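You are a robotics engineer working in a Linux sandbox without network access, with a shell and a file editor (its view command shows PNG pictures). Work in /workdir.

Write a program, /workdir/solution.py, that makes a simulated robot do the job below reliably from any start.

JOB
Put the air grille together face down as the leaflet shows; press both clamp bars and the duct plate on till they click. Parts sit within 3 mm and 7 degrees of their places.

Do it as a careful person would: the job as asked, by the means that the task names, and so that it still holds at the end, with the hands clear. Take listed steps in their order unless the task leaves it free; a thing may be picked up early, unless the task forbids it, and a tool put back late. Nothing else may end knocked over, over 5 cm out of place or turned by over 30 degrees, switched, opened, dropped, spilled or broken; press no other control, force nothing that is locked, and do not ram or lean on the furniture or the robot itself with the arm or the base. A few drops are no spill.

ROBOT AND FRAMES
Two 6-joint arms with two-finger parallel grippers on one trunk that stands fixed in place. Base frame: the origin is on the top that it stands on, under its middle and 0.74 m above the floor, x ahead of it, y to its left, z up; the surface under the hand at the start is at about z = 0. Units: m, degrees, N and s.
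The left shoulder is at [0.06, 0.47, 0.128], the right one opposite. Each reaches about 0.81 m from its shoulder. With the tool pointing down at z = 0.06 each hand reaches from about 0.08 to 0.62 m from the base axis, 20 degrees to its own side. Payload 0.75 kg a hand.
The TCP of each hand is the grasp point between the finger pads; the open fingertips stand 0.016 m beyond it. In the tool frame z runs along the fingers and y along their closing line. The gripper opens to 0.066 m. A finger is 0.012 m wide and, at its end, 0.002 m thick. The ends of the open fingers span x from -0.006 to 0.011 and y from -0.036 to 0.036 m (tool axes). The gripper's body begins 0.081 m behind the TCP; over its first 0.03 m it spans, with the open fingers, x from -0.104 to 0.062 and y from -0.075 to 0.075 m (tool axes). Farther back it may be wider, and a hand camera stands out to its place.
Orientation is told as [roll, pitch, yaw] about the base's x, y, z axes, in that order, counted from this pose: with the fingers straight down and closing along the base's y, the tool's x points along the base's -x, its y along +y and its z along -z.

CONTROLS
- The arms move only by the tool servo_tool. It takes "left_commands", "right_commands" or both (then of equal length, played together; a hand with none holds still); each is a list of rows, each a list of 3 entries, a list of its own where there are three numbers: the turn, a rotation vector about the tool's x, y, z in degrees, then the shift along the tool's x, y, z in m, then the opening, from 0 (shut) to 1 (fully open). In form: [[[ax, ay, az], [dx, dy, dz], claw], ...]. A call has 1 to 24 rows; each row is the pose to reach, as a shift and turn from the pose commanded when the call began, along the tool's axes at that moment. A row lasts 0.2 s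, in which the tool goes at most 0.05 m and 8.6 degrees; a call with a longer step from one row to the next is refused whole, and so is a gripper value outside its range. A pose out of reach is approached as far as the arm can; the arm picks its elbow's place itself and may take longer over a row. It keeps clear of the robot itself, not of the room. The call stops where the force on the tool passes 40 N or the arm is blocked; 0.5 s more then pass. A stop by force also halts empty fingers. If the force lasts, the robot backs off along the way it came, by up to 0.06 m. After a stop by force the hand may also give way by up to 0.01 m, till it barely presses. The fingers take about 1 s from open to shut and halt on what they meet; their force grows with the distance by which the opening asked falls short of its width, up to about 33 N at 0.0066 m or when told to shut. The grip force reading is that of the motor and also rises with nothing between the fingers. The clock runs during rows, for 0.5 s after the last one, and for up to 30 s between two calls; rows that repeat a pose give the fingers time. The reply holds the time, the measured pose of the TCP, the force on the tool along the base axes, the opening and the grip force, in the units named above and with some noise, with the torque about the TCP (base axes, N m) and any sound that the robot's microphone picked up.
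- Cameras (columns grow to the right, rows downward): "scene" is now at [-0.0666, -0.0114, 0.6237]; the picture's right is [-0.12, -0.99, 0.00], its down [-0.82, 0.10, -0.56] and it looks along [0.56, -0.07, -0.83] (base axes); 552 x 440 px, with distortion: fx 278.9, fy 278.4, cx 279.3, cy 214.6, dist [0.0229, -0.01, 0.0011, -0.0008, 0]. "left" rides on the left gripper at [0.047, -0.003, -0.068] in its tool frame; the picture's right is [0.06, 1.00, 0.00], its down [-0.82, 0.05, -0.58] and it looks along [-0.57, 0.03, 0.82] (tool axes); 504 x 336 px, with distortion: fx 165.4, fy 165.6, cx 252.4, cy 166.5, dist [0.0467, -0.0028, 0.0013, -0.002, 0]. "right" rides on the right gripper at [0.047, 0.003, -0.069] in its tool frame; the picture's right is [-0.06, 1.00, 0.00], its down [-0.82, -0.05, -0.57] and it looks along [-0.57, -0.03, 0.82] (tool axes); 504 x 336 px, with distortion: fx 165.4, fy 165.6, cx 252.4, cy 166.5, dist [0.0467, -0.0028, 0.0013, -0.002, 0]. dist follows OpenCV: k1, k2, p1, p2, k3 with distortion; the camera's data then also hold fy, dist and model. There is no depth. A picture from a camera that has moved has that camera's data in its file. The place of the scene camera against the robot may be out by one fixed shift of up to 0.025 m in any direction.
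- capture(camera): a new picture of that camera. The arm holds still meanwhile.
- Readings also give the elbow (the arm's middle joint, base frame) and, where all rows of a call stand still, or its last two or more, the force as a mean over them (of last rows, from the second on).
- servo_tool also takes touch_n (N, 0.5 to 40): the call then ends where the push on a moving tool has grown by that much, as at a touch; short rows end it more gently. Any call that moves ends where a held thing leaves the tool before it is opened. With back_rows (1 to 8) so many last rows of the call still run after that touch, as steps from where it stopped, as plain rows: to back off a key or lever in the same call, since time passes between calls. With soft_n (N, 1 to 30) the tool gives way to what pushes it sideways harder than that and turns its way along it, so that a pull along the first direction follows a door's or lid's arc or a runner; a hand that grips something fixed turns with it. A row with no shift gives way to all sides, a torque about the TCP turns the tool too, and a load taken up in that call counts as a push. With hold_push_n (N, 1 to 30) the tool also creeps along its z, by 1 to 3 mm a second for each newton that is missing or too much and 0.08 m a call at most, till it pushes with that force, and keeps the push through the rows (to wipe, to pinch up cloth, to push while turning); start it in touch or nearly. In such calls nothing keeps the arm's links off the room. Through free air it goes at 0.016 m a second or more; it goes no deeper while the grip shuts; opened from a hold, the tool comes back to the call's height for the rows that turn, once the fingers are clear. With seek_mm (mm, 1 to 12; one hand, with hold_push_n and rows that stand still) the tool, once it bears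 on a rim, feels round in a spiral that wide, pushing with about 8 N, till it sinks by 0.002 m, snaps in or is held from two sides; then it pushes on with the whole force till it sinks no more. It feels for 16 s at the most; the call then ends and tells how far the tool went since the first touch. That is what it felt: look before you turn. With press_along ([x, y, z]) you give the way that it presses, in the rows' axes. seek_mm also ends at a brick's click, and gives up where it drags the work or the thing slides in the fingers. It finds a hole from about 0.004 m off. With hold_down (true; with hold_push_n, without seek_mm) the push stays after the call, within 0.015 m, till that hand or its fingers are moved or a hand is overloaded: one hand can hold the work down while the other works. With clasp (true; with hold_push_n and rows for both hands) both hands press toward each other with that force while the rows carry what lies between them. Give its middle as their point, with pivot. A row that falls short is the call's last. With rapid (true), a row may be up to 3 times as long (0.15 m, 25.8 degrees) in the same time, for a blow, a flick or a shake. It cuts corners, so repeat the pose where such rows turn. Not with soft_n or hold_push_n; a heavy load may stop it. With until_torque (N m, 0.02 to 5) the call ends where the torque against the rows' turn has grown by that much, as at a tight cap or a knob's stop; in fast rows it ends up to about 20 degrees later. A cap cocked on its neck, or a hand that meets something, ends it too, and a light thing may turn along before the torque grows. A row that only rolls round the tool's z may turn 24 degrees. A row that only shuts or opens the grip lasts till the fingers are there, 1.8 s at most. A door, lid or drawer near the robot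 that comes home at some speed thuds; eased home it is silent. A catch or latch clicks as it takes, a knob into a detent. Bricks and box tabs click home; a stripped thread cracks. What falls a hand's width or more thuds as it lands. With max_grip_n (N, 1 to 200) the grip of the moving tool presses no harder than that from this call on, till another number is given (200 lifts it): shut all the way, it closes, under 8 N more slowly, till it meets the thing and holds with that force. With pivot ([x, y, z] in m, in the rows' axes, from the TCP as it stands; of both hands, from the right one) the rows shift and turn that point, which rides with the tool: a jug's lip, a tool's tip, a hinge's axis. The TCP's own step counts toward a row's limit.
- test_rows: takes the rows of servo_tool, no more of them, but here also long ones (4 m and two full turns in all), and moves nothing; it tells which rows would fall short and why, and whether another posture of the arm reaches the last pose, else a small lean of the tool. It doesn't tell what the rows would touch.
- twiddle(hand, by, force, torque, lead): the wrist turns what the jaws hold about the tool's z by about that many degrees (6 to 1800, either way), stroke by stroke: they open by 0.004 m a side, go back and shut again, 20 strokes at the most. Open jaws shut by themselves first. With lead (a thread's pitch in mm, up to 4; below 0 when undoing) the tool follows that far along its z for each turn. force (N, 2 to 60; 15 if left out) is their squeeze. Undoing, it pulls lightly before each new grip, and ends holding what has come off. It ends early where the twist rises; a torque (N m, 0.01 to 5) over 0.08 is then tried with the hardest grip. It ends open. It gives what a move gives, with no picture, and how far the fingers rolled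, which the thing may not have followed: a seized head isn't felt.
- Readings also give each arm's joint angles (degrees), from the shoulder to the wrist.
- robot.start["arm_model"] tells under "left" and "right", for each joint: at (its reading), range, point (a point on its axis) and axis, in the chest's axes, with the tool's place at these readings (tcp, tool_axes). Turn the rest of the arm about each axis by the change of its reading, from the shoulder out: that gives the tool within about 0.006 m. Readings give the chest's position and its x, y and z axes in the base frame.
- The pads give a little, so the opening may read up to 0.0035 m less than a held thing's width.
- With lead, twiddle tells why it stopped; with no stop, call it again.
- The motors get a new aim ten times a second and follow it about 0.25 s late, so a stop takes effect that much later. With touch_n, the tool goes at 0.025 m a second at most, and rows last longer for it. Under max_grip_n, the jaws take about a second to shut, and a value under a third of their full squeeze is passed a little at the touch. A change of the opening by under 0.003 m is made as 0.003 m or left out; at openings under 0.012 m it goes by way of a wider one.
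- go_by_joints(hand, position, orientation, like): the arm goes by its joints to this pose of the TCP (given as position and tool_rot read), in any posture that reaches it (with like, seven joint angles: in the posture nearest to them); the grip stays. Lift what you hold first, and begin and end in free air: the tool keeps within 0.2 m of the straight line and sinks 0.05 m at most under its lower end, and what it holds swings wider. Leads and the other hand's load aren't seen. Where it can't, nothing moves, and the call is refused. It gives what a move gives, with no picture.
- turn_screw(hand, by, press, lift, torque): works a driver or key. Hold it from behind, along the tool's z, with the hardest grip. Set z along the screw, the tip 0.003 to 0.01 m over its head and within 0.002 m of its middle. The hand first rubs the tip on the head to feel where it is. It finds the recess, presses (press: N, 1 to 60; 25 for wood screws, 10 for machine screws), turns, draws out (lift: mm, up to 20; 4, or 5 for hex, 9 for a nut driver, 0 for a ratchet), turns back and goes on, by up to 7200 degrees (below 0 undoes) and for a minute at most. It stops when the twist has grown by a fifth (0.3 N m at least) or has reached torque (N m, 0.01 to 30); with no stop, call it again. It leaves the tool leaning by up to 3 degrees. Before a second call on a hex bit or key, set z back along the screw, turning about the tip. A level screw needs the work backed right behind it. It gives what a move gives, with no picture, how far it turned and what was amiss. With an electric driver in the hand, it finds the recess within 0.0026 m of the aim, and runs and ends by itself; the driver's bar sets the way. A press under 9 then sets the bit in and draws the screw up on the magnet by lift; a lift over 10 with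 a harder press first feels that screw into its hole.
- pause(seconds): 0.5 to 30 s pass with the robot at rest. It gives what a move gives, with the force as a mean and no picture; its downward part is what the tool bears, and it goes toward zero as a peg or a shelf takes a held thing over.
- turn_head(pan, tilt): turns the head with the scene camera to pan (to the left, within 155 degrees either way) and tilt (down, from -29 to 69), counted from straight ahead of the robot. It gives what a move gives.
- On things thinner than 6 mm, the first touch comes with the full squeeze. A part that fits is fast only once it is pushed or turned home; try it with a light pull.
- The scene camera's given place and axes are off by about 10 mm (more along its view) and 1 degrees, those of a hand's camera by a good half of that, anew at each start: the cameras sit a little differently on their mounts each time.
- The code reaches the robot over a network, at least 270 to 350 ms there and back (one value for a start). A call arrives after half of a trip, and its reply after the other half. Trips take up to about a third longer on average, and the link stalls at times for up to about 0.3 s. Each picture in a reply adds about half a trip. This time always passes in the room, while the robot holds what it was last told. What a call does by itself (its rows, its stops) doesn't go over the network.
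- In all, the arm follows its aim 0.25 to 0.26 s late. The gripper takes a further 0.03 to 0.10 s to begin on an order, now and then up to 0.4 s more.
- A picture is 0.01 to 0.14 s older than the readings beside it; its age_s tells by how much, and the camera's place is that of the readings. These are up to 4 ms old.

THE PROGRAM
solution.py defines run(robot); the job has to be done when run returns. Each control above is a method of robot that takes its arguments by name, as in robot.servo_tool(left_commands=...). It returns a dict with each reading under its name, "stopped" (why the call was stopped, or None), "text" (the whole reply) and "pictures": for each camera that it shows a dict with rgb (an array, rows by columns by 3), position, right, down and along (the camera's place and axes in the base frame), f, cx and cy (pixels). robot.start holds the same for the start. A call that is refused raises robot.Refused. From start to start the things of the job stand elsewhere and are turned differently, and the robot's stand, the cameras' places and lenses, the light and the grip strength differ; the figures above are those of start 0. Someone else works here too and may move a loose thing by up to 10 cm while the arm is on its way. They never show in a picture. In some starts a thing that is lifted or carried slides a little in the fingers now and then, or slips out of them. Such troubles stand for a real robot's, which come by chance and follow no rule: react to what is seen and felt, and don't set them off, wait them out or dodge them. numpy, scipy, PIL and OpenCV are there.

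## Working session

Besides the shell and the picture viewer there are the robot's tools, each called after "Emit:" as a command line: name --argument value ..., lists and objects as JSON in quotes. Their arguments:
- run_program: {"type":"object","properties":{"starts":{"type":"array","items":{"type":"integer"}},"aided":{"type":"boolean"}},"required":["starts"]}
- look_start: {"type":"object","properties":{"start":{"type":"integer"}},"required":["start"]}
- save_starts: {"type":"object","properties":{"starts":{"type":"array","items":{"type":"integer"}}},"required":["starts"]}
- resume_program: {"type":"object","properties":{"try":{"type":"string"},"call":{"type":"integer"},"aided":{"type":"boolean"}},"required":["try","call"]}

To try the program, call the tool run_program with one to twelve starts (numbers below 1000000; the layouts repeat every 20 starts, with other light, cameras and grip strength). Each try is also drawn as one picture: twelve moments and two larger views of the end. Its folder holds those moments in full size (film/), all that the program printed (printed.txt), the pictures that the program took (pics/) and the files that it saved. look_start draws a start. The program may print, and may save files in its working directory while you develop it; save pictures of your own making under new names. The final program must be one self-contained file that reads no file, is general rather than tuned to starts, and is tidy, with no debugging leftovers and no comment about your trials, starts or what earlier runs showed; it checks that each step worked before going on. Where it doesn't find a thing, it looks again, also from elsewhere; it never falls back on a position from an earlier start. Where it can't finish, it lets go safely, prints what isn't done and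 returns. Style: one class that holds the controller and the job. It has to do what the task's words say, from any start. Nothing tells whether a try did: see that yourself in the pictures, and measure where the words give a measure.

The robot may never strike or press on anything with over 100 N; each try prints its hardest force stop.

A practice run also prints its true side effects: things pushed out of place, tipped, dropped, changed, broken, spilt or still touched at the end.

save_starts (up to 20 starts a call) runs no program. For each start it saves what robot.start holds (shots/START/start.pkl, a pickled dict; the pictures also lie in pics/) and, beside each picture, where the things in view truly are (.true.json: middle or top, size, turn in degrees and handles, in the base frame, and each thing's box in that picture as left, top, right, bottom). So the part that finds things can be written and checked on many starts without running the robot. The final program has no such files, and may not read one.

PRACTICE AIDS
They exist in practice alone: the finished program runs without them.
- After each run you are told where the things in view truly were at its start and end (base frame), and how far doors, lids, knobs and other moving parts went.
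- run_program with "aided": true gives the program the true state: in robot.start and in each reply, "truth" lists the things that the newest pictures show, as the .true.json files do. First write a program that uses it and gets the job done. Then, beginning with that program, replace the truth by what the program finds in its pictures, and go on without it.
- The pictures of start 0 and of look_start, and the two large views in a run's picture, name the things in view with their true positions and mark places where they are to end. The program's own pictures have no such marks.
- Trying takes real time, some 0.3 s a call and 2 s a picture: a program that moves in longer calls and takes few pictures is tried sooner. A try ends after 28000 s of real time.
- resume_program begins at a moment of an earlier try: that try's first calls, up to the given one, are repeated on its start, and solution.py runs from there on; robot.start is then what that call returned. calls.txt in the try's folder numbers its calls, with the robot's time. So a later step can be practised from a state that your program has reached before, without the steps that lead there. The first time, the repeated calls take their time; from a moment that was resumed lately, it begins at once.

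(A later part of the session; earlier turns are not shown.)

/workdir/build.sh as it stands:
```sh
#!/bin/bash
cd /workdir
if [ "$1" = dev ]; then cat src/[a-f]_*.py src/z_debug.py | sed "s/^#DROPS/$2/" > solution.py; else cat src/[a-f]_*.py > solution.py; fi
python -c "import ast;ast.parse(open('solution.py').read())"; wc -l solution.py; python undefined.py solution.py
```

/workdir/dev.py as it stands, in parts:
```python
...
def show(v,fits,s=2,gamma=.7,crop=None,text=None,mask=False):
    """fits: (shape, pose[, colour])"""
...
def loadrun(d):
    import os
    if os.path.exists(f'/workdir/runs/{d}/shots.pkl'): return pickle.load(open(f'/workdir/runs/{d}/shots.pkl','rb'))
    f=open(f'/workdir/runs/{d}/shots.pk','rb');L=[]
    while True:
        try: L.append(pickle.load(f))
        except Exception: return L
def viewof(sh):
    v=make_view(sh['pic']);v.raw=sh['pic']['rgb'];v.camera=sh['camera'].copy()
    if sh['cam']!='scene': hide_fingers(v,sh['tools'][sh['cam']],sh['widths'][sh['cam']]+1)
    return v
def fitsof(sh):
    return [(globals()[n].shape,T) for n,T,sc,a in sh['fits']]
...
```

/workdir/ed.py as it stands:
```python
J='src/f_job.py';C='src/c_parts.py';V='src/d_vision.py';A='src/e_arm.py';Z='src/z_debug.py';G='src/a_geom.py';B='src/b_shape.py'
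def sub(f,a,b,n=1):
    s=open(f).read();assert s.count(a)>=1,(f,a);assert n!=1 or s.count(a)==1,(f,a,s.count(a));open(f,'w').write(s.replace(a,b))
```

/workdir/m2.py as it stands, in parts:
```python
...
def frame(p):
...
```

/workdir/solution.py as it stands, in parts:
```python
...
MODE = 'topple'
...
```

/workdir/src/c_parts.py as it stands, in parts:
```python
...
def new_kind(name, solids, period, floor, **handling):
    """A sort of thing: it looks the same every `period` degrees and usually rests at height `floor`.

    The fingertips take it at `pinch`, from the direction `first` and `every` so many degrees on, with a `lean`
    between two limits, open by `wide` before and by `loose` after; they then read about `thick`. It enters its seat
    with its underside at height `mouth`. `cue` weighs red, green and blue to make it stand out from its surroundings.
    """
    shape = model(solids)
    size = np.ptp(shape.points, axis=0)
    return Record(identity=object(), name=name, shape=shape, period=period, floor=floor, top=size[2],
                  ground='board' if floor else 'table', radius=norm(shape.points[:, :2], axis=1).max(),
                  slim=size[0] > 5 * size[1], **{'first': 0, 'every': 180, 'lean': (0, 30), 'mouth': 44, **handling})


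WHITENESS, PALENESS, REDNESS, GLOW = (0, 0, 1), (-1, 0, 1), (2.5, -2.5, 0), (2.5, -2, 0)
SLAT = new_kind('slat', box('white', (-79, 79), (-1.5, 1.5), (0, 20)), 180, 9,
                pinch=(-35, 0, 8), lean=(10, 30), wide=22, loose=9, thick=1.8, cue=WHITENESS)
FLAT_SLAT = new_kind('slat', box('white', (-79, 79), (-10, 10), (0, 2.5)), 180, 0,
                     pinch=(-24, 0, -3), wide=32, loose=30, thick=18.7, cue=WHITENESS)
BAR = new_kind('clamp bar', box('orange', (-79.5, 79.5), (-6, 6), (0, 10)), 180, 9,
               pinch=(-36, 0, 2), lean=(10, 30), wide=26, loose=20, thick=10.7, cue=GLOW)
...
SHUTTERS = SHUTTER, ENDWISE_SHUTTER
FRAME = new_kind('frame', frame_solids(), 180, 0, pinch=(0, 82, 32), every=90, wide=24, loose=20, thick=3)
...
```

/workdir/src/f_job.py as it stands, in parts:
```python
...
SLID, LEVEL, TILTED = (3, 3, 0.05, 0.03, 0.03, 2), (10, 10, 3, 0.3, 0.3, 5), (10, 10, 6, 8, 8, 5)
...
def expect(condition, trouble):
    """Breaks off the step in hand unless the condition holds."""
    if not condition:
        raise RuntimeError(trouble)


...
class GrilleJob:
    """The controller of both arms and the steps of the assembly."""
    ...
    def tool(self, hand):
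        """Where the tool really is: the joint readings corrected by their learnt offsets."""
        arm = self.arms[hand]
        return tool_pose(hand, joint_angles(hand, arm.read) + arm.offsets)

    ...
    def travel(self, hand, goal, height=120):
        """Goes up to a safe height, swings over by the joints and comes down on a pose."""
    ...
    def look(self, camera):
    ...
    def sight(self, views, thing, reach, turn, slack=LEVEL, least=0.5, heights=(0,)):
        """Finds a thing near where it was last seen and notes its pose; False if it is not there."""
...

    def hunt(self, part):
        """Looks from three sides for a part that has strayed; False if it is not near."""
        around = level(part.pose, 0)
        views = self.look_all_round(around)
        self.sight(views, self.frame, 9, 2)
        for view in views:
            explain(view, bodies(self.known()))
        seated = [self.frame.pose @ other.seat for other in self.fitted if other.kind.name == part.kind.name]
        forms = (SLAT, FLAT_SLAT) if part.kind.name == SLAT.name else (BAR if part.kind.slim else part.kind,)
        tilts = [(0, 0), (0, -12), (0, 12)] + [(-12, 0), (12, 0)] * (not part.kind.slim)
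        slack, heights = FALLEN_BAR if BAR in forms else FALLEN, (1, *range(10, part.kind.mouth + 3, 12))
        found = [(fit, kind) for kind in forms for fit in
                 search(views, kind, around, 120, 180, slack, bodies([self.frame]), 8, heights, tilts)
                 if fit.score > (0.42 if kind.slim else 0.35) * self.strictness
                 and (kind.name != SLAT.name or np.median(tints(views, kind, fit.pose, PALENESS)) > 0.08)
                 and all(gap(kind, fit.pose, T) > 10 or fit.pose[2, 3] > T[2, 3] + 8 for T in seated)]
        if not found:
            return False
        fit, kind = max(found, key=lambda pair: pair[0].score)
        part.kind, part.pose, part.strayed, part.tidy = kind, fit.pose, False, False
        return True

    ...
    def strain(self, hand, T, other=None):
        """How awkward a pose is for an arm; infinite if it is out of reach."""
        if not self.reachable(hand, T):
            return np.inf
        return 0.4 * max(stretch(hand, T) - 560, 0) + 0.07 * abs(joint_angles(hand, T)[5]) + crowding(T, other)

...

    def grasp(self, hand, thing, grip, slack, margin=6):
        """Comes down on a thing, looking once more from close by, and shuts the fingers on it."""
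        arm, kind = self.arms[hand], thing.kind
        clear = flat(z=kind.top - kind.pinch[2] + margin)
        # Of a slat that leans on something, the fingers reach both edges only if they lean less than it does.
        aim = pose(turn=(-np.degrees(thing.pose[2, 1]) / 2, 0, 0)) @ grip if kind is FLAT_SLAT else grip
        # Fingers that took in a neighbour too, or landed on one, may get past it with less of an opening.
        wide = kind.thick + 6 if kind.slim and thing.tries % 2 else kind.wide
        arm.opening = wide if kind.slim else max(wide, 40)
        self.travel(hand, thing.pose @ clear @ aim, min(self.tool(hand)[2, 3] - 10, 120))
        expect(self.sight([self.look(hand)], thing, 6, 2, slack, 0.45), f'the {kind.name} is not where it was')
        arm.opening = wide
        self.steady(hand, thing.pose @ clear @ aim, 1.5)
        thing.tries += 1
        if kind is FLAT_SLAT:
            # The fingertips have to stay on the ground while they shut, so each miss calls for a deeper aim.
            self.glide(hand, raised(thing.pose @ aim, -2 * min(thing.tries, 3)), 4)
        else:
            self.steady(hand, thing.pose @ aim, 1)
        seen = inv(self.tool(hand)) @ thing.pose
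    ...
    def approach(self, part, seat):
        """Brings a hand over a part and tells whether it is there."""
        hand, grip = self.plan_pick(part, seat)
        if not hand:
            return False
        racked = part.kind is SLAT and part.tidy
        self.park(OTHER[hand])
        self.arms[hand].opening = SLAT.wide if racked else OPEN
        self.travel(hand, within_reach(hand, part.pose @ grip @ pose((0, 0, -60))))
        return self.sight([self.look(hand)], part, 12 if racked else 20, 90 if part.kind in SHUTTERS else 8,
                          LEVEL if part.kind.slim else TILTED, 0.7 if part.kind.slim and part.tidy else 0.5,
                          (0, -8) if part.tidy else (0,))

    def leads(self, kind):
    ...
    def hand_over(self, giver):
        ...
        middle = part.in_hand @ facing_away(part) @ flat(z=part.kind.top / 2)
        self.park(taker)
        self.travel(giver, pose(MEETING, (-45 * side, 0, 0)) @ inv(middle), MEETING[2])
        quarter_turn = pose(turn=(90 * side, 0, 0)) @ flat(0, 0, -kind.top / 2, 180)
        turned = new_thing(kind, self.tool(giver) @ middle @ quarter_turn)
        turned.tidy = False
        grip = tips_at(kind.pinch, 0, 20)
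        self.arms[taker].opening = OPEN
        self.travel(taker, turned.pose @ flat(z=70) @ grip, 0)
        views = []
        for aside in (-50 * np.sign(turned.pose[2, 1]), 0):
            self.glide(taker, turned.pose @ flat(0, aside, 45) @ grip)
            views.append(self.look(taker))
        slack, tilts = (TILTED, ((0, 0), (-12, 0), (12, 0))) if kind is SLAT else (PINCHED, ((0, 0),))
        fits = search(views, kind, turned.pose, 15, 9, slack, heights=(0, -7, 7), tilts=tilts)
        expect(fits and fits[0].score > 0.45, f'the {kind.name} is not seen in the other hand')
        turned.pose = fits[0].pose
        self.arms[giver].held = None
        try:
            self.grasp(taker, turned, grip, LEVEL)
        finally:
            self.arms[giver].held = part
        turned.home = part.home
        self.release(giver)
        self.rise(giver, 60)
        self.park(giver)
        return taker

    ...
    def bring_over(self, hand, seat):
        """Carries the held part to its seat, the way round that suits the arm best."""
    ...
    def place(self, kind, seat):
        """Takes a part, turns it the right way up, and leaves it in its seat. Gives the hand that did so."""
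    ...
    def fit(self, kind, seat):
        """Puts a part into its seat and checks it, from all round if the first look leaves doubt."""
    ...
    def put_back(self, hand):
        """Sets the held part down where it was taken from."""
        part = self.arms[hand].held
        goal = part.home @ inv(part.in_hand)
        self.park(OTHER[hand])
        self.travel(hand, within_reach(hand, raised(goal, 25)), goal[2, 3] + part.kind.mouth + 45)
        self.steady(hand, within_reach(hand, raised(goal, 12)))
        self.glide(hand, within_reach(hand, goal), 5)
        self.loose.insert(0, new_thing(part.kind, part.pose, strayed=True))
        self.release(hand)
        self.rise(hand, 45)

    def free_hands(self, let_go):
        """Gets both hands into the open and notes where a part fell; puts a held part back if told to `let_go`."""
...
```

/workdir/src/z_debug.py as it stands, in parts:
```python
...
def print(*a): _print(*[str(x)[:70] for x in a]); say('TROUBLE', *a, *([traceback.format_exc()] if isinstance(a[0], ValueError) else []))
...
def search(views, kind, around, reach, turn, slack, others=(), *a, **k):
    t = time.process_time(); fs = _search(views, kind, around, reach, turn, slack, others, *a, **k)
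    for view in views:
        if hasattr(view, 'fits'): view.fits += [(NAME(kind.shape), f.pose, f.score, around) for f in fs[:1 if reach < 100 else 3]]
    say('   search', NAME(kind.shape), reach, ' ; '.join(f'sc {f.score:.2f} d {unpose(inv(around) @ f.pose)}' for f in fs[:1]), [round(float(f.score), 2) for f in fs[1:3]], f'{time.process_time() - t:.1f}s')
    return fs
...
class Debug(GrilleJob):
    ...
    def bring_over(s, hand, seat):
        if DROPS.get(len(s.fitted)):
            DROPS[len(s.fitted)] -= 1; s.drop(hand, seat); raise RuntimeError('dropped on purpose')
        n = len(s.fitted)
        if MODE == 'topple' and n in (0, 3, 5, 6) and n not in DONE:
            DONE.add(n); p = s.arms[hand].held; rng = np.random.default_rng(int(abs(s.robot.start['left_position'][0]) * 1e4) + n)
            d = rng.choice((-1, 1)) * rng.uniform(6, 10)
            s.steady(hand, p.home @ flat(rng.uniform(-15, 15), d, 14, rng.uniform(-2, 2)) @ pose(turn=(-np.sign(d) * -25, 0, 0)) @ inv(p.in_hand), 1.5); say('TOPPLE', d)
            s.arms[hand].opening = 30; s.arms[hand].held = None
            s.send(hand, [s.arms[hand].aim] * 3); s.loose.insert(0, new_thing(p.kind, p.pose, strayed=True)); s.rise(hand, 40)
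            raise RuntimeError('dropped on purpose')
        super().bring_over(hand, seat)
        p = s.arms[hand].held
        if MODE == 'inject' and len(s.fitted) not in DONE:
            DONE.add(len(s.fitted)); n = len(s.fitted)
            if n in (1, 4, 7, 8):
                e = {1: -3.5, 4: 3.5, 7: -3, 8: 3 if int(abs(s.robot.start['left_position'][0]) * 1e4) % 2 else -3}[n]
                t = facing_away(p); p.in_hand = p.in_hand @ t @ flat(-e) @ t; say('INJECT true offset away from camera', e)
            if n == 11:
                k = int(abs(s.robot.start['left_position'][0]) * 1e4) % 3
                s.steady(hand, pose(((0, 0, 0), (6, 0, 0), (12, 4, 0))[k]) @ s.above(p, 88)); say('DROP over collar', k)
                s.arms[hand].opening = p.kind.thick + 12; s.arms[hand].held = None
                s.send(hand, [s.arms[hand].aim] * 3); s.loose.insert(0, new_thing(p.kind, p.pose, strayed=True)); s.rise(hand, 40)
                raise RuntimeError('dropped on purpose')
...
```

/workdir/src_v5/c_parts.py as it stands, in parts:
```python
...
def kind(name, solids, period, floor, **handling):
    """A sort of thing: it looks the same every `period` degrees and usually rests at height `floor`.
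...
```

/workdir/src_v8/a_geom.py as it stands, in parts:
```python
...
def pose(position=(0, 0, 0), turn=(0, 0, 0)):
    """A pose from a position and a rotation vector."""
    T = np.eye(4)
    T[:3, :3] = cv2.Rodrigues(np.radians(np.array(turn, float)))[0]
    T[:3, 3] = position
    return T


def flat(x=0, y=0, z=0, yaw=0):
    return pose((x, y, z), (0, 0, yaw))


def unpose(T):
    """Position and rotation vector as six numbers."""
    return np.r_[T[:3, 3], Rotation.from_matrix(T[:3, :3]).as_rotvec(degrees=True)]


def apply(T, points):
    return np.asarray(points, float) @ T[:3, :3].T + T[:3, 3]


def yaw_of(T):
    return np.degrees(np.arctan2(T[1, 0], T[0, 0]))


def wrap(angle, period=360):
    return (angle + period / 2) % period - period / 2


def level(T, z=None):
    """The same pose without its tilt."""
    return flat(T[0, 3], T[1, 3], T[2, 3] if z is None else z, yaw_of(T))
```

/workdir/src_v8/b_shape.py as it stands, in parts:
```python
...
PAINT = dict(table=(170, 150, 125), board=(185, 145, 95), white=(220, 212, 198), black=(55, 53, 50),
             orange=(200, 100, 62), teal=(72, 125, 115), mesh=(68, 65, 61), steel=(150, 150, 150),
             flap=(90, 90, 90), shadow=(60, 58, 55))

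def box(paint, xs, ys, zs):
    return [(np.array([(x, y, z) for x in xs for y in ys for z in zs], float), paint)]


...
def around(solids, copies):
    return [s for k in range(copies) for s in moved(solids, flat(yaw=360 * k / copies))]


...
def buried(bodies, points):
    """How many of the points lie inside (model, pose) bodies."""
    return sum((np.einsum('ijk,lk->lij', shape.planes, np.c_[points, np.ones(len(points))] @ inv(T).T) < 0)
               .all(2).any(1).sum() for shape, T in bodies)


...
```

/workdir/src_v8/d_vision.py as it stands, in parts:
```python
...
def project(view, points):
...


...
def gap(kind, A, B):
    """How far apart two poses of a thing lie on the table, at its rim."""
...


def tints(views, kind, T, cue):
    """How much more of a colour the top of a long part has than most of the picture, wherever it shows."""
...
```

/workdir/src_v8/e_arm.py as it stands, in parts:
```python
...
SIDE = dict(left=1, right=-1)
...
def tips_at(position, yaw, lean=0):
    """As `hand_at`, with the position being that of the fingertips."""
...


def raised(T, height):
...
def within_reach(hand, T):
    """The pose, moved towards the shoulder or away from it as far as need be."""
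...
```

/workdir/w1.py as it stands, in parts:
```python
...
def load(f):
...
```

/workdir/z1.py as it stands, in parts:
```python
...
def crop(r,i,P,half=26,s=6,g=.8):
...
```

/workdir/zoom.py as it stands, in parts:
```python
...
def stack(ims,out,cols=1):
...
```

View /workdir/v/a.png

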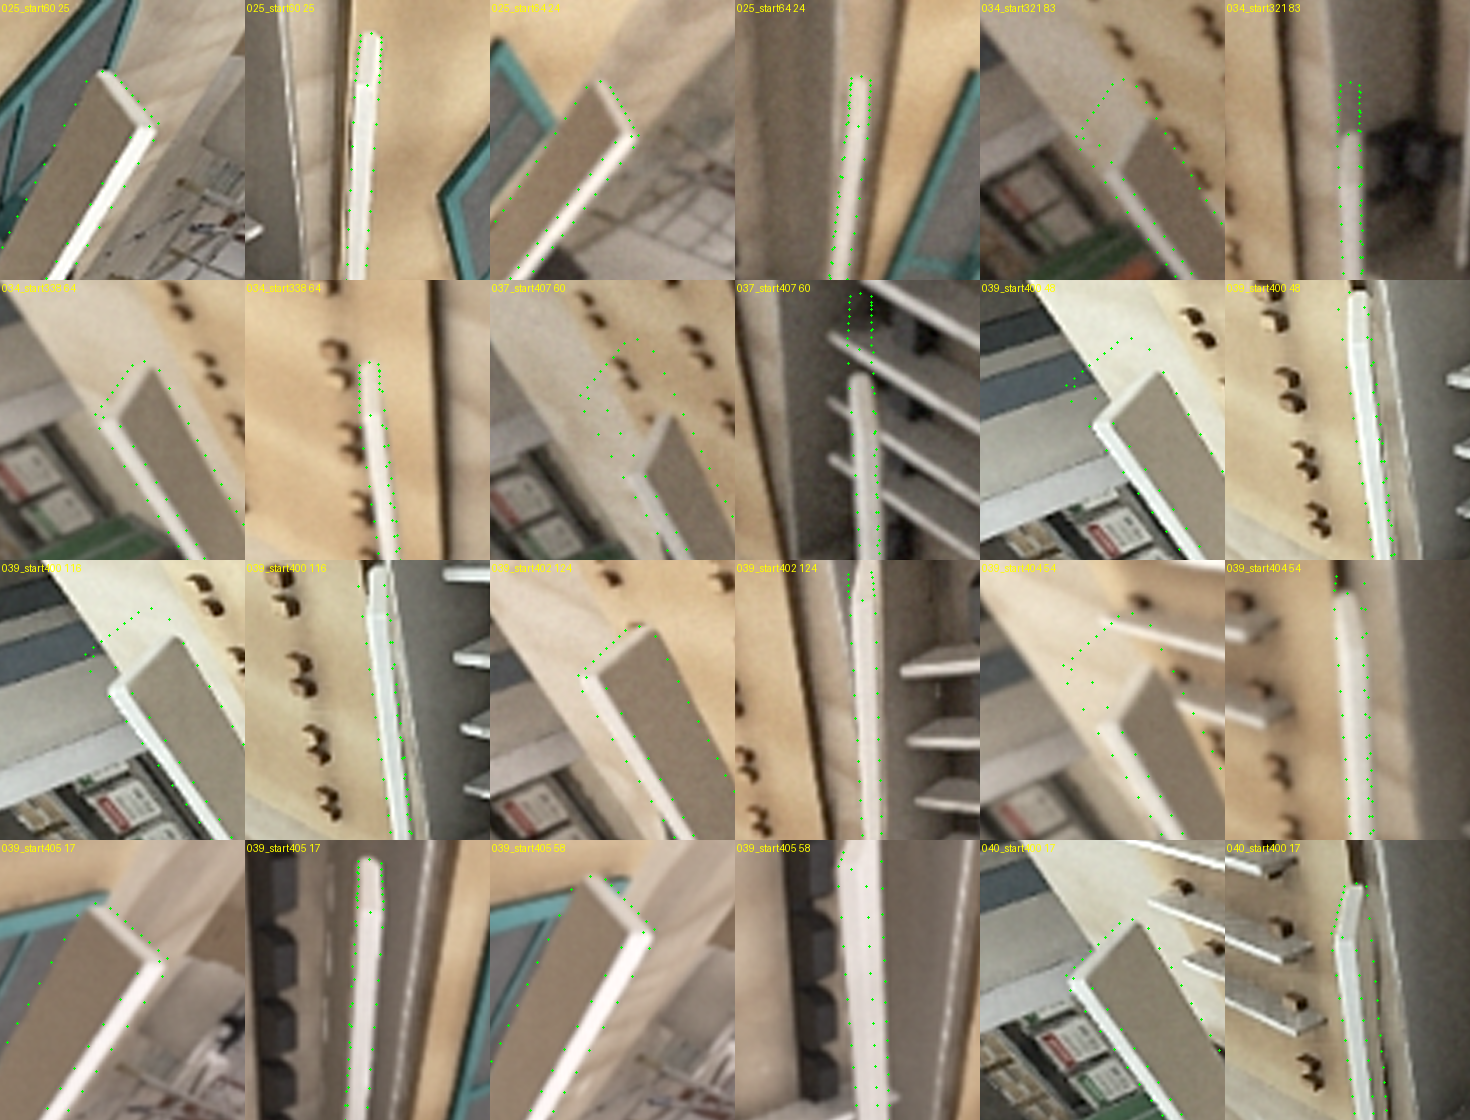

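```bash
cd /workdir; cat > ho3.py <<'EOF'
from dev import *
from multiprocessing import Pool
D=pickle.load(open('ho.pkl','rb'))
PINCHED=(10,10,6,2,8,5);TILTED=(10,10,6,8,8,5)
PAINT['lit']=(400,385,360)
def variant(e):
    k=new_kind('slat', box('white',(-78.8,78.8),(-1.5,1.5),(0,20))+around(box('lit',(78.8,79),(-1.5,1.5),(0,20)),2),180,9)
    sh=k.shape; vert=abs(sh.spans[:,2])>0.1
    sh.emphasis=np.where(vert,e,sh.emphasis)
    return k
def one(d):
    views=[viewof(s) for s in d['shots'][:2]];out=[]
    for e,t in ((1,2),(1,6),(3,6)):
        f=search(views,variant(e),d['around'],15,9,PINCHED,heights=(0,-7,7),tries=t)
        out.append((f[0].pose,f[0].score))
    return out
if __name__=='__main__':
    R=Pool(2).map(one,D)
    for i,(d,o) in enumerate(zip(D,R)):
        print(i,d['name'].ljust(16),unpose(inv(d['around'])@d['two'])[[0,2]].round(1),'|',' | '.join(f"{sc:.2f} {unpose(inv(d['around'])@T)[[0,2]].round(1)}" for T,sc in o))
    pickle.dump(R,open('ho3.pkl','wb'))
EOF
time python ho3.py
```

```text
0 025_start60 25   [-2.2 -1.7] | 0.72 [ 2.  -2.5] | 0.72 [ 2.  -2.5] | 0.72 [-2.2 -1.6]
1 025_start60 64   [ 6.1 -0.8] | 0.52 [ 6.2 -0.8] | 0.52 [ 6.2 -0.8] | 0.51 [ 6.1 -0.8]
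2 025_start63 24   [0.3 1.8] | 0.60 [0.2 1.9] | 0.60 [0.2 1.9] | 0.59 [0.2 1.9]
3 025_start63 56   [0.8 0.6] | 0.63 [0.7 0.7] | 0.63 [0.7 0.7] | 0.62 [0.7 0.7]
4 025_start64 24   [-1.9 -0. ] | 0.73 [-1.8 -0.1] | 0.73 [-1.8 -0.1] | 0.70 [-1.8 -0.1]
5 025_start64 55   [ 3.7 -0. ] | 0.73 [3.5 0.1] | 0.73 [3.5 0.1] | 0.68 [3.6 0.1]
6 025_start64 72   [-1.3 -0.2] | 0.73 [-1.4 -0.1] | 0.73 [-1.4 -0.1] | 0.69 [-1.2 -0.1]
7 025_start65 82   [-3.  -3.7] | 0.75 [-3.1 -3.6] | 0.75 [-3.1 -3.6] | 0.74 [-3.2 -3.4]
8 027_start120 31  [-2.7  0.9] | 0.68 [ 2.1 -0.2] | 0.68 [ 2.1 -0.2] | 0.63 [-2.4  0.8]
9 034_start321 83  [-2.9  2. ] | 0.55 [2.6 3.1] | 0.55 [2.6 3.1] | 0.55 [2.5 3. ]
10 034_start338 64  [-0.8  2.2] | 0.64 [-0.5  2.2] | 0.64 [-0.5  2.2] | 0.62 [-0.4  2.2]
11 037_start407 60  [-7.2  0.3] | 0.53 [ 1.1 -0.1] | 0.53 [ 1.1 -0.1] | 0.54 [1. 0.]
12 037_start407 79  [-0.1 -1.3] | 0.71 [-0.1 -1.3] | 0.71 [-0.1 -1.3] | 0.70 [ 1.5 -1.7]
13 039_start400 17  [3.2 3. ] | 0.61 [3.4 3. ] | 0.61 [3.4 3. ] | 0.59 [3.3 3. ]
14 039_start400 48  [-0.8  2.1] | 0.60 [2.7 1.7] | 0.60 [2.7 1.7] | 0.58 [2.3 1.3]
15 039_start400 116 [-0.9  2.6] | 0.61 [5.3 1.5] | 0.61 [5.3 1.5] | 0.56 [2.  2.2]
16 039_start402 97  [2.  1.9] | 0.47 [2.1 1.8] | 0.47 [2.1 1.8] | 0.46 [2.  1.9]
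17 039_start402 124 [2.7 2.1] | 0.60 [-0.1  2.5] | 0.60 [-0.1  2.5] | 0.57 [-1.4  2.6]
18 039_start404 17  [-4.2  4. ] | 0.50 [0.4 3.3] | 0.50 [0.4 3.3] | 0.51 [0.5 3.3]
19 039_start404 54  [-2.5  1.4] | 0.49 [1.9 0.6] | 0.49 [1.9 0.6] | 0.56 [2.2 0.5]
20 039_start404 78  [-0.3 -0.3] | 0.67 [-0.3 -0.2] | 0.67 [-0.3 -0.2] | 0.66 [-0.3 -0.2]
21 039_start404 102 [1.  2.7] | 0.51 [1.  2.8] | 0.51 [1.  2.8] | 0.51 [1.2 2.8]
22 039_start404 125 [2.1 1.2] | 0.50 [1.7 1.5] | 0.50 [1.7 1.5] | 0.47 [-1.1  1.9]
23 039_start404 156 [-0.9  0.1] | 0.67 [-1.   0.3] | 0.67 [-1.   0.3] | 0.64 [-1.   0.3]
24 039_start405 17  [-2.6 -0.3] | 0.65 [-2.5 -0.2] | 0.65 [-2.5 -0.3] | 0.65 [-2.4 -0.2]
25 039_start405 58  [-3.2  0.9] | 0.54 [-3.3  1. ] | 0.54 [-3.3  1. ] | 0.54 [-3.7 -0. ]
26 039_start405 90  [1.2 1.1] | 0.57 [2.1 1. ] | 0.57 [2.1 1. ] | 0.54 [1.5 0.5]
27 039_start405 107 [ 4.4 -1.2] | 0.58 [ 5.5 -1.4] | 0.60 [ 7.4 -1.7] | 0.53 [ 3.4 -0.9]
28 040_start400 17  [6.2 2.7] | 0.64 [6.  2.8] | 0.64 [6.  2.8] | 0.62 [5.9 2.8]
29 040_start400 42  [8.1 1.5] | 0.69 [8.1 1.5] | 0.69 [8.1 1.5] | 0.67 [8.1 1.6]
30 040_start400 59  [9.9 0.5] | 0.67 [9.7 0.6] | 0.67 [9.7 0.6] | 0.63 [9.8 0.6]
31 040_start400 111 [-4.6  1.5] | 0.67 [8.5 1.3] | 0.67 [8.5 1.3] | 0.65 [8.5 1.3]
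32 040_start400 172 [-1.7  0.7] | 0.69 [-1.8  0.6] | 0.69 [-1.8  0.6] | 0.65 [-2.2  0.7]
33 040_start402 104 [-5.7 -0.7] | 0.58 [-7.1 -0.4] | 0.58 [-7.1 -0.4] | 0.54 [-8.  -0.2]
34 040_start402 129 [6.6 5.6] | 0.57 [10.  5.] | 0.57 [10.  5.] | 0.49 [9.7 5.1]
35 040_start402 138 [-1.5  2.5] | 0.71 [-1.   2.4] | 0.71 [-1.   2.4] | 0.69 [-0.9  2.4]
36 040_start404 17  [5.2 1.9] | 0.64 [5.1 2.1] | 0.64 [5.1 2.1] | 0.62 [5.  2.1]
37 040_start404 69  [-8.   5.6] | 0.51 [-7.4  5.3] | 0.51 [-7.4  5.3] | 0.45 [-10.4   5.8]
38 040_start404 78  [-4.5  3.6] | 0.45 [0.5 4.2] | 0.47 [-3.6  4.5] | 0.40 [0.6 4.2]
39 040_start404 101 [-0.6  3. ] | 0.50 [-2.6  3.5] | 0.51 [-2.9  3.5] | 0.47 [-0.6  3.2]
40 040_start404 138 [2.9 0.6] | 0.67 [2.9 0.6] | 0.67 [2.9 0.6] | 0.65 [2.9 0.7]
41 040_start404 160 [5.8 2.7] | 0.58 [6.3 2.7] | 0.58 [6.3 2.7] | 0.57 [6.3 2.7]
42 040_start405 78  [ 2.5 -0.1] | 0.62 [ 2.6 -0. ] | 0.62 [ 2.6 -0. ] | 0.60 [2.5 0.1]
43 040_start405 95  [2.6 0.2] | 0.55 [2.9 0.2] | 0.56 [2.8 0.2] | 0.54 [2.8 0.3]
real	0m31.742s
user	0m56.948s
sys	0m0.780s
```

```bash
cd /workdir; cat > ho4.py <<'EOF'
from dev import *
D=pickle.load(open('ho.pkl','rb'));R=pickle.load(open(sys.argv[1],'rb'));k=int(sys.argv[2]);ims=[]
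for i in eval(sys.argv[3]):
    d=D[i];T=R[i][k][0]
    for s in d['shots'][:1]:
        v=viewof(s);u=project(v,apply(T,[(-79,0,10)]))[0].clip((40,30),(460,300))
        im=show(v,[],s=2.6,gamma=.8);dr=ImageDraw.Draw(im)
        for y in (-1.5,1.5):
            P=(project(v,apply(T,[(-60,y,0),(-79,y,0),(-79,y,20),(-60,y,20)]))+.5)*2.6
            for p in P[1:3]: dr.ellipse([p[0]-1.5,p[1]-1.5,p[0]+1.5,p[1]+1.5],fill=(255,0,0))
        im=im.crop([int(c*2.6) for c in (u[0]-30,u[1]-25,u[0]+30,u[1]+35)]);ImageDraw.Draw(im).text((2,2),str(i),fill=(255,0,0))
        ims.append(im)
stack(ims,'v/a.png',9)
EOF
python ho4.py ho3.pkl 2 "range(44)"
```

```text
(no output)
```

View /workdir/v/a.png

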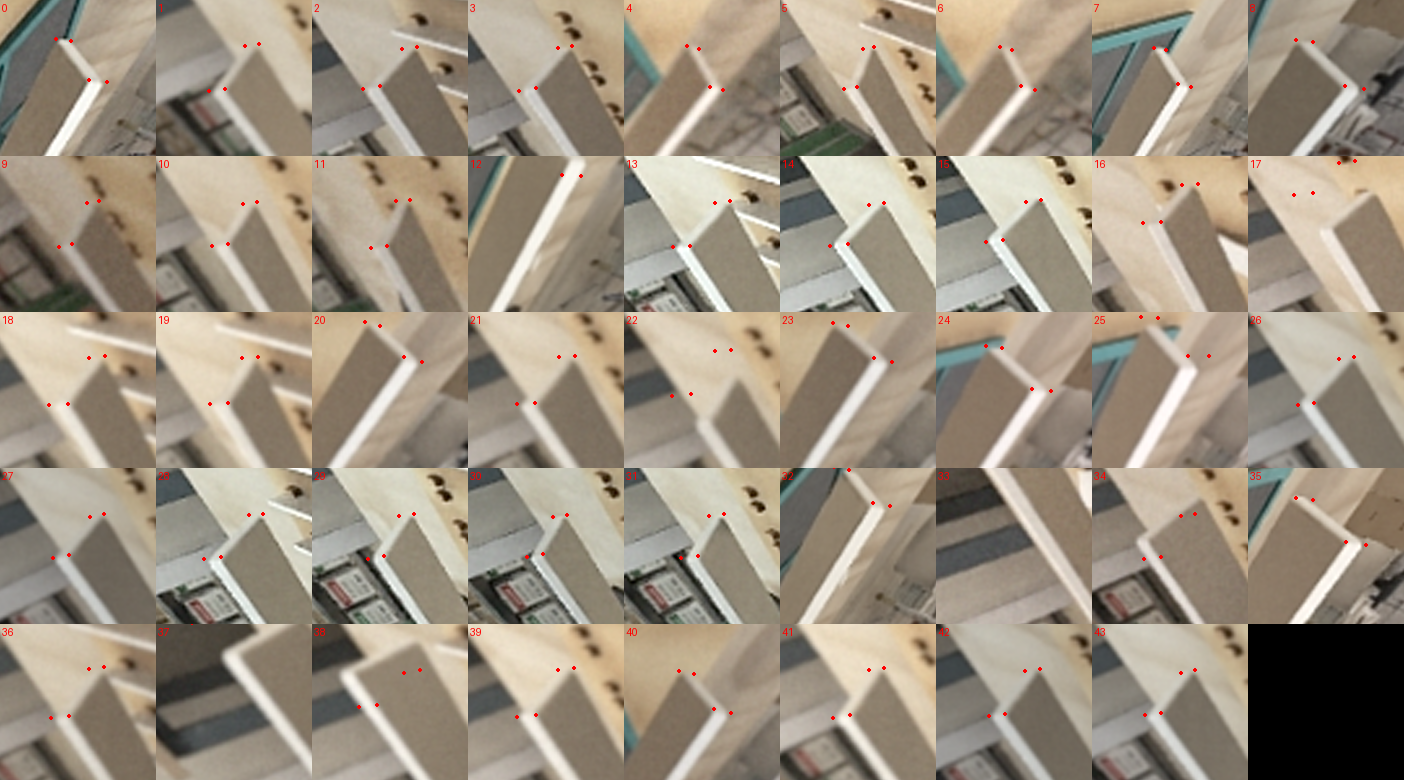

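```bash
cd /workdir; cat > ho5.py <<'EOF'
from dev import *
D=pickle.load(open('ho.pkl','rb'));R=pickle.load(open('ho3.pkl','rb'))
for i,(d,o) in enumerate(zip(D,R)):
    T=o[2][0];v=viewof(d['shots'][2]);s=''
    for slack in ((0.05,10,0.05,.3,.3,5),(0.05,10,1,.3,.3,5)):
        f=search([v],SLAT,T,6,2,slack)[0]; s+=f" | {f.score:.2f} {unpose(inv(T)@f.pose)[[0,1,2,5]].round(1)}"
    print(i,s)
EOF
python ho5.py
```

```text
0  | 0.81 [ 0.  -0.1  0.   0. ] | 0.84 [-0.  -0.1  0.5  0.1]
1  | 0.39 [ 0.  -0.9  0.  -0.1] | 0.48 [ 0.  -0.7  2.5 -0.2]
2  | 0.67 [ 0.  -0.1  0.   0.1] | 0.68 [ 0.  -0.1  0.3  0.1]
3  | 0.52 [ 0.  -0.7  0.   0.1] | 0.59 [ 0.  -0.5  2.3  0.1]
4  | 0.57 [-0.   0.1 -0.   0.4] | 0.58 [-0.   0.1 -0.2  0.4]
5  | 0.72 [ 0.   0.1  0.  -0.2] | 0.72 [ 0.   0.1  0.3 -0.2]
6  | 0.51 [-0.  -0.1 -0.   0.3] | 0.55 [-0.  -0.  -0.8  0.3]
7  | 0.56 [0.  0.9 0.  0.2] | 0.67 [0.  0.7 1.6 0.2]
8  | 0.61 [-0.1 -0.4 -0.  -0. ] | 0.68 [-0.  -0.2 -1.   0. ]
9  | 0.45 [0.  0.2 0.  0.2] | 0.52 [0.  0.3 1.8 0.1]
10  | 0.58 [-0.   0.3 -0.  -0.2] | 0.63 [-0.   0.2 -1.2 -0.3]
11  | 0.42 [-0.  -0.2 -0.  -0.1] | 0.48 [ 0.  -0.2  2.3 -0.1]
12  | 0.59 [ 0.  -0.   0.  -0.1] | 0.58 [ 0.  -0.   0.4 -0.1]
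13  | 0.60 [ 0.  -0.1  0.  -0.2] | 0.63 [-0.   0.   1.  -0.2]
14  | 0.57 [ 0.  -0.4  0.  -0.2] | 0.58 [ 0.  -0.3  1.2 -0.1]
15  | 0.63 [ 0.  -0.4  0.  -0.4] | 0.63 [ 0.  -0.4  0.1 -0.4]
16  | 0.52 [-0.   0.2 -0.  -0.3] | 0.62 [ 0.   0.2  2.7 -0.3]
17  | 0.67 [0.  0.1 0.  0.1] | 0.71 [0.  0.1 2.  0.1]
18  | 0.52 [-0.  -0.3 -0.  -0.4] | 0.59 [-0.  -0.4 -1.9 -0.3]
19  | 0.58 [0.  0.8 0.  0.2] | 0.61 [-0.   0.7  1.2  0.2]
20  | 0.73 [-0.  -0.4 -0.   0. ] | 0.74 [-0.  -0.4 -0.4  0. ]
21  | 0.50 [-0.   0.5 -0.  -0.1] | 0.52 [-0.   0.5 -0.7 -0.1]
22  | 0.48 [ 0.  -0.   0.  -0.3] | 0.57 [-0.  -0.1 -1.9 -0.4]
23  | 0.67 [ 0.  -0.1  0.   0.2] | 0.67 [ 0.  -0.1  0.2  0.2]
24  | 0.60 [-0.  -0.1 -0.   0. ] | 0.70 [-0.   0.  -1.5  0.1]
25  | 0.67 [-0.  -0.8  0.   0.4] | 0.71 [ 0.  -0.9  1.1  0.5]
26  | 0.55 [ 0.  -0.4  0.  -0.1] | 0.60 [ 0.  -0.1  2.3  0. ]
27  | 0.49 [ 0.  -0.8  0.  -0.2] | 0.54 [ 0.  -0.6  2.6 -0.3]
28  | 0.65 [-0.  -0.1  0.  -0.3] | 0.65 [-0.  -0.1  0.  -0.3]
29  | 0.67 [ 0.  -0.4  0.  -0.1] | 0.67 [ 0.  -0.4  0.1 -0.1]
30  | 0.58 [ 0.1 -0.   0.  -0.2] | 0.60 [ 0.   0.1  0.8 -0.2]
31  | 0.68 [-0.  -0.3 -0.   0. ] | 0.68 [-0.  -0.3 -0.4 -0. ]
32  | 0.77 [-0.  -0.7 -0.   0.1] | 0.78 [ 0.  -0.6 -0.4  0.1]
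33  | 0.54 [-0.  -1.6 -0.  -0.5] | 0.54 [-0.  -1.6 -0.3 -0.5]
34  | 0.62 [-0.  -0.2 -0.   0. ] | 0.62 [-0.  -0.2 -0.2  0. ]
35  | 0.66 [-0.  -0.2 -0.   0.3] | 0.68 [ 0.  -0.2 -0.5  0.3]
36  | 0.61 [-0.   0.3 -0.   0.1] | 0.62 [-0.   0.3 -0.5  0.1]
37  | 0.51 [ 0.   0.4  0.  -0.4] | 0.51 [ 0.   0.5  1.  -0.4]
38  | 0.41 [-0.   0.5 -0.  -0. ] | 0.44 [-0.   0.6 -1.4 -0.1]
39  | 0.50 [-0.   0.6 -0.  -0. ] | 0.51 [-0.   0.6 -0.8 -0. ]
40  | 0.67 [-0.   0.2 -0.  -0. ] | 0.67 [-0.   0.2 -0.3 -0. ]
41  | 0.48 [-0.   0.7 -0.  -0.2] | 0.55 [-0.   0.8 -1.7 -0.2]
42  | 0.54 [ 0.  -0.7  0.  -0.1] | 0.62 [ 0.  -0.5  2.3 -0.1]
43  | 0.45 [ 0.  -0.5  0.  -0.3] | 0.56 [ 0.  -0.2  3.  -0.2]
```

```bash
cd /workdir; cat > w5.py <<'EOF'
from dev import *
ims=[]
for r,i in (('040_start404',15),('040_start404',16),('040_start402',121),('040_start402',127)):
    S=loadrun(r);s=S[i];v=viewof(s);im=show(v,fitsof(s),s=2,gamma=.8,text=f'{r} {i}');d=ImageDraw.Draw(im)
    T=level(s['fits'][0][1],14)
    for x in range(-60,61,10):
        p=(project(v,apply(T,[(x,22,0)]))[0]+.5)*2; d.text(tuple(p-4),str(x),fill=(255,0,0))
    ims.append(im.crop((200,0,800,500)))
stack(ims,'v/a.png',2)
EOF
python w5.py
```

```text
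(no output)
```

View /workdir/v/a.png

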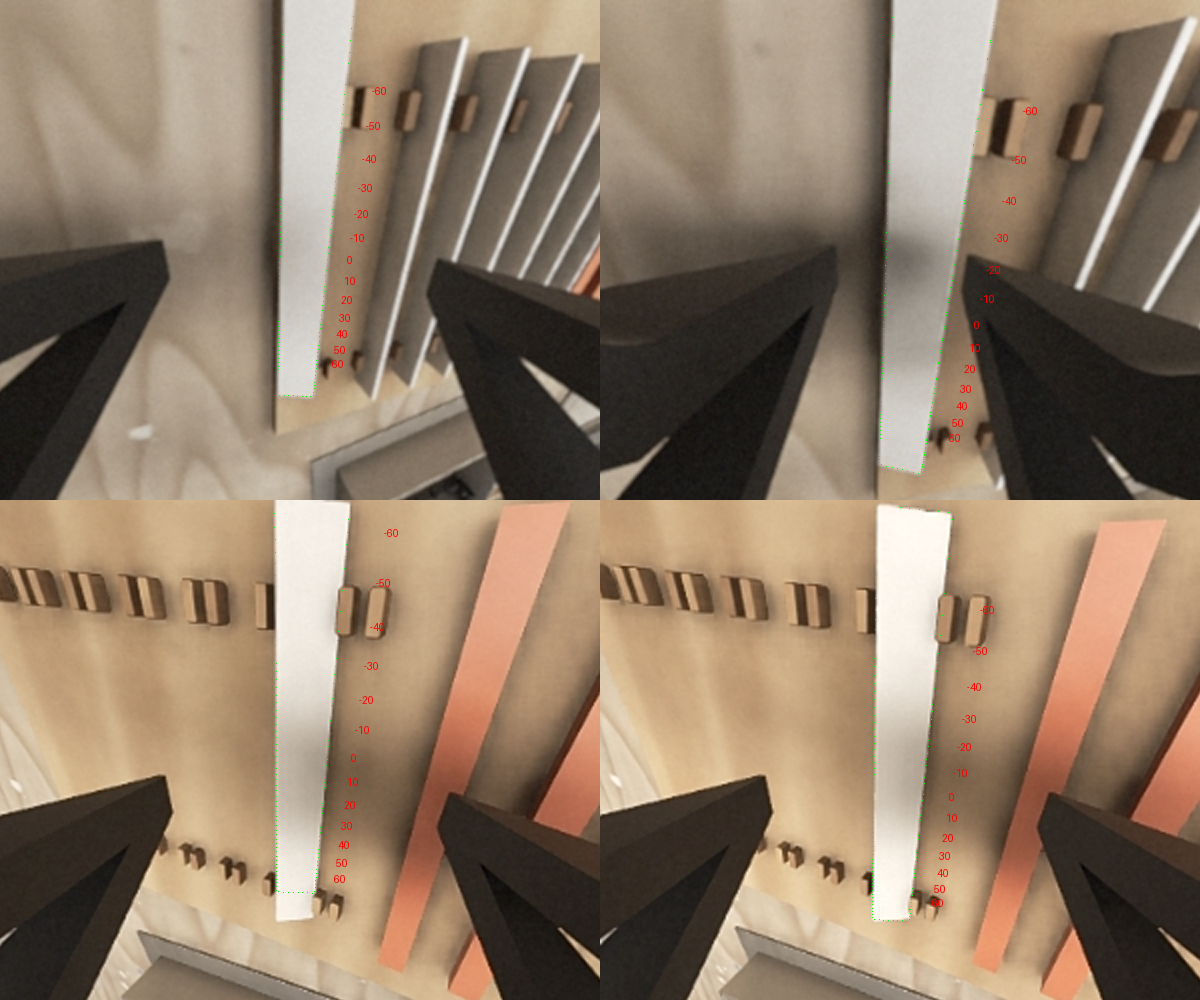

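```bash
cd /workdir; cp -r src src_v8b; cat > p1.py <<'EOF'
from ed import *
sub(B,"flap=(90, 90, 90), shadow=(60, 58, 55))","flap=(90, 90, 90), shadow=(60, 58, 55), lit=(400, 385, 360))")
sub(C,"""    between two limits, open by `wide` before and by `loose` after; they then read about `thick`. It enters its seat
    with its underside at height `mouth`. `cue` weighs red, green and blue to make it stand out from its surroundings.
""","""    between two limits, open by `wide` before and by `loose` after; they then read about `thick`. To see all of it,
    the hand stays `aback` of that place. It enters its seat with its underside at height `mouth`. `cue` weighs red,
    green and blue to make it stand out from its surroundings.
""")
sub(C,"""                  slim=size[0] > 5 * size[1], **{'first': 0, 'every': 180, 'lean': (0, 30), 'mouth': 44, **handling})""",
"""                  slim=size[0] > 5 * size[1],
                  **{'first': 0, 'every': 180, 'lean': (0, 30), 'aback': 0, 'mouth': 44, **handling})""")
sub(C,"pinch=(-24, 0, -3), wide=32,","pinch=(-30, 0, -3), aback=12, wide=32,")
sub(C,"""BAR = new_kind('clamp bar', box('orange', (-79.5, 79.5), (-6, 6)""","""# Held out aslant, a slat shows a face that is in the shade and ends that are not.
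OFFERED_SLAT = new_kind('slat', box('white', (-78.8, 78.8), (-1.5, 1.5), (0, 20))
                        + around(box('lit', (78.8, 79), (-1.5, 1.5), (0, 20)), 2), 180, 9)
OFFERED_SLAT.shape.emphasis[OFFERED_SLAT.shape.spans[:, 2] != 0] = 3
BAR = new_kind('clamp bar', box('orange', (-79.5, 79.5), (-6, 6)""")
sub(J,'''    def grasp(self, hand, thing, grip, slack, margin=6):
        """Comes down on a thing, looking once more from close by, and shuts the fingers on it."""''',
'''    def grasp(self, hand, thing, grip, slack=None, margin=6):
        """Comes down on a thing and shuts the fingers on it. If it may be off by some `slack`, it is looked at first."""''')
sub(J,"""        self.travel(hand, thing.pose @ clear @ aim, min(self.tool(hand)[2, 3] - 10, 120))
        expect(self.sight([self.look(hand)], thing, 6, 2, slack, 0.45), f'the {kind.name} is not where it was')
""","""        self.travel(hand, thing.pose @ clear @ aim @ flat(kind.aback), min(self.tool(hand)[2, 3] - 10, 120))
        if slack:
            expect(self.sight([self.look(hand)], thing, 6, 2, slack, 0.45), f'the {kind.name} is not where it was')
""")
sub(J,"""        self.travel(hand, within_reach(hand, part.pose @ grip @ pose((0, 0, -60))))
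        return self.sight([self.look(hand)], part, 12 if racked else 20, 90 if part.kind in SHUTTERS else 8,
                          LEVEL if part.kind.slim else TILTED, 0.7 if part.kind.slim and part.tidy else 0.5,
                          (0, -8) if part.tidy else (0,))
""","""        self.travel(hand, within_reach(hand, part.pose @ grip @ flat(part.kind.aback, 0, -60)))
        return self.sight([self.look(hand)], part, 12 if racked else 20, 90 if part.kind in SHUTTERS else 8,
                          LEVEL if part.kind.slim else TILTED, 0.7 if part.kind.slim and part.tidy else 0.5,
                          (0, -8) if part.tidy else (0,)) and self.may_lie(part.kind, part.pose)
""")
sub(J,'''    def hunt(self, part):''','''    def may_lie(self, kind, T):
        """Whether a loose part can have this pose: it is not one of those fitted, nor does it pierce the frame."""
        seated = [self.frame.pose @ other.seat for other in self.fitted if other.kind.name == kind.name]
        ridge = apply(T, [(x, 0, kind.top + 6) for x in range(-70, 71, 2)])
        return (all(gap(kind, T, seat) > 10 or T[2, 3] > seat[2, 3] + 8 for seat in seated)
                and not (kind.slim and buried([(FRAME.shape, self.frame.pose)], ridge)))

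    def hunt(self, part):''')
sub(J,"""        seated = [self.frame.pose @ other.seat for other in self.fitted if other.kind.name == part.kind.name]
        forms""","        forms")
sub(J,"""                 if fit.score > (0.42 if kind.slim else 0.35) * self.strictness
                 and (kind.name != SLAT.name or np.median(tints(views, kind, fit.pose, PALENESS)) > 0.08)
                 and all(gap(kind, fit.pose, T) > 10 or fit.pose[2, 3] > T[2, 3] + 8 for T in seated)]
""","""                 if fit.score > (0.42 if kind.slim else 0.35) * self.strictness and self.may_lie(kind, fit.pose)
                 and (kind.name != SLAT.name or np.median(tints(views, kind, fit.pose, PALENESS)) > 0.08)]
""")
sub(J,"""        self.travel(taker, turned.pose @ flat(z=70) @ grip, 0)""","""        self.travel(taker, turned.pose @ flat(-15, 0, 70) @ grip, 0)""")
sub(J,"turned.pose @ flat(0, aside, 45) @ grip","turned.pose @ flat(-15, aside, 45) @ grip")
sub(J,"""        slack, tilts = (TILTED, ((0, 0), (-12, 0), (12, 0))) if kind is SLAT else (PINCHED, ((0, 0),))
        fits = search(views, kind, turned.pose, 15, 9, slack, heights=(0, -7, 7), tilts=tilts)
        expect(fits and fits[0].score > 0.45,""","""        fits = search(views, OFFERED_SLAT if kind is SLAT else kind, turned.pose, 15, 9, PINCHED, (), 6, (0, -7, 7))
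        expect(fits and fits[0].score > 0.4 * self.strictness,""")
sub(J,"""            self.grasp(taker, turned, grip, LEVEL)
        finally:
            self.arms[giver].held = part
        turned.home = part.home
""","""            self.grasp(taker, turned, grip)
        finally:
            self.arms[giver].held = part
""")
sub(J,'''        """Sets the held part down where it was taken from."""
        part = self.arms[hand].held
        goal = part.home @ inv(part.in_hand)
''','''        """Sets the held part down where it was taken from; a long one that had strayed, before or behind the frame."""
        part = self.arms[hand].held
        places = [part.home]
        if part.kind.slim and not part.tidy:
            square = flat(*self.frame.pose[:2, 3], 0, wrap(yaw_of(self.frame.pose), 90))
            places = [square @ flat(x, 0, 0, yaw) for x, yaw in product((-128, 128), (90, -90))]
        goal = min((place @ inv(part.in_hand) for place in places), key=lambda T: self.strain(hand, raised(T, 25)))
''')
sub(Z,"if MODE == 'topple' and n in (0, 3, 5, 6) and n not in DONE:","if MODE == 'topple' and n in (0, 2, 4, 6) and n not in DONE and s.arms[hand].held.tidy:")
sub(Z,"""        super().bring_over(hand, seat)
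        p = s.arms[hand].held
""","""        super().bring_over(hand, seat)
        p = s.arms[hand].held
        if MODE == 'topple' and not p.tidy and 'back' not in DONE:
            DONE.add('back'); s.free_hands(True); raise RuntimeError('put back on purpose')
""")
EOF
python p1.py; ./build.sh dev "MODE = 'topple'"; awk 'length>120' src/[a-f]*.py; python - <<'EOF'
from w1 import *
s=OFFERED_SLAT.shape; print(np.unique(s.emphasis,return_counts=True), OFFERED_SLAT.slim, OFFERED_SLAT.top)
j=GrilleJob.__new__(GrilleJob); j.arms={h:Record(offsets=np.zeros(6)) for h in SIDE}
for fx,fy,yaw in ((250,0,0),(300,20,20),(340,-30,-20),(280,30,-10)):
    sq=flat(fx,fy,0,yaw)
    for h in SIDE: print(fx,h,[round(j.strain(h,raised(sq@flat(x,0,0,y)@tips_at(SLAT.pinch,0,20),25)),1) for x,y in product((-128,128),(90,-90))])
EOF
```

```text
1658 solution.py
undefined []
no attr [] unused methods [] unused globals [] long [1127]
        """Comes down on a thing and shuts the fingers on it. If it may be off by some `slack`, it is looked at first."""
(array([1. , 3. , 7.2]), array([260,  96,  12])) True 20.0
250 left [inf, np.float64(1.0), inf, np.float64(3.5)]
250 right [np.float64(1.0), inf, np.float64(3.5), inf]
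300 left [inf, np.float64(0.8), inf, np.float64(2.4)]
300 right [np.float64(4.0), np.float64(11.7), inf, inf]
340 left [np.float64(18.1), np.float64(4.3), inf, inf]
340 right [np.float64(0.2), inf, np.float64(5.0), inf]
280 left [np.float64(13.4), np.float64(2.9), inf, np.float64(6.0)]
280 right [np.float64(2.0), inf, np.float64(2.6), inf]
```

```bash
cd /workdir; python - <<'EOF'
from ed import *
sub(J,"Comes down on a thing and shuts the fingers on it. If it may be off by some `slack`, it is looked at first.","Comes down on a thing and shuts the fingers on it; looks once more first if it may be off by `slack`.")
EOF
./build.sh dev "MODE = 'topple'"
```

```text
1658 solution.py
undefined []
no attr [] unused methods [] unused globals [] long []
```

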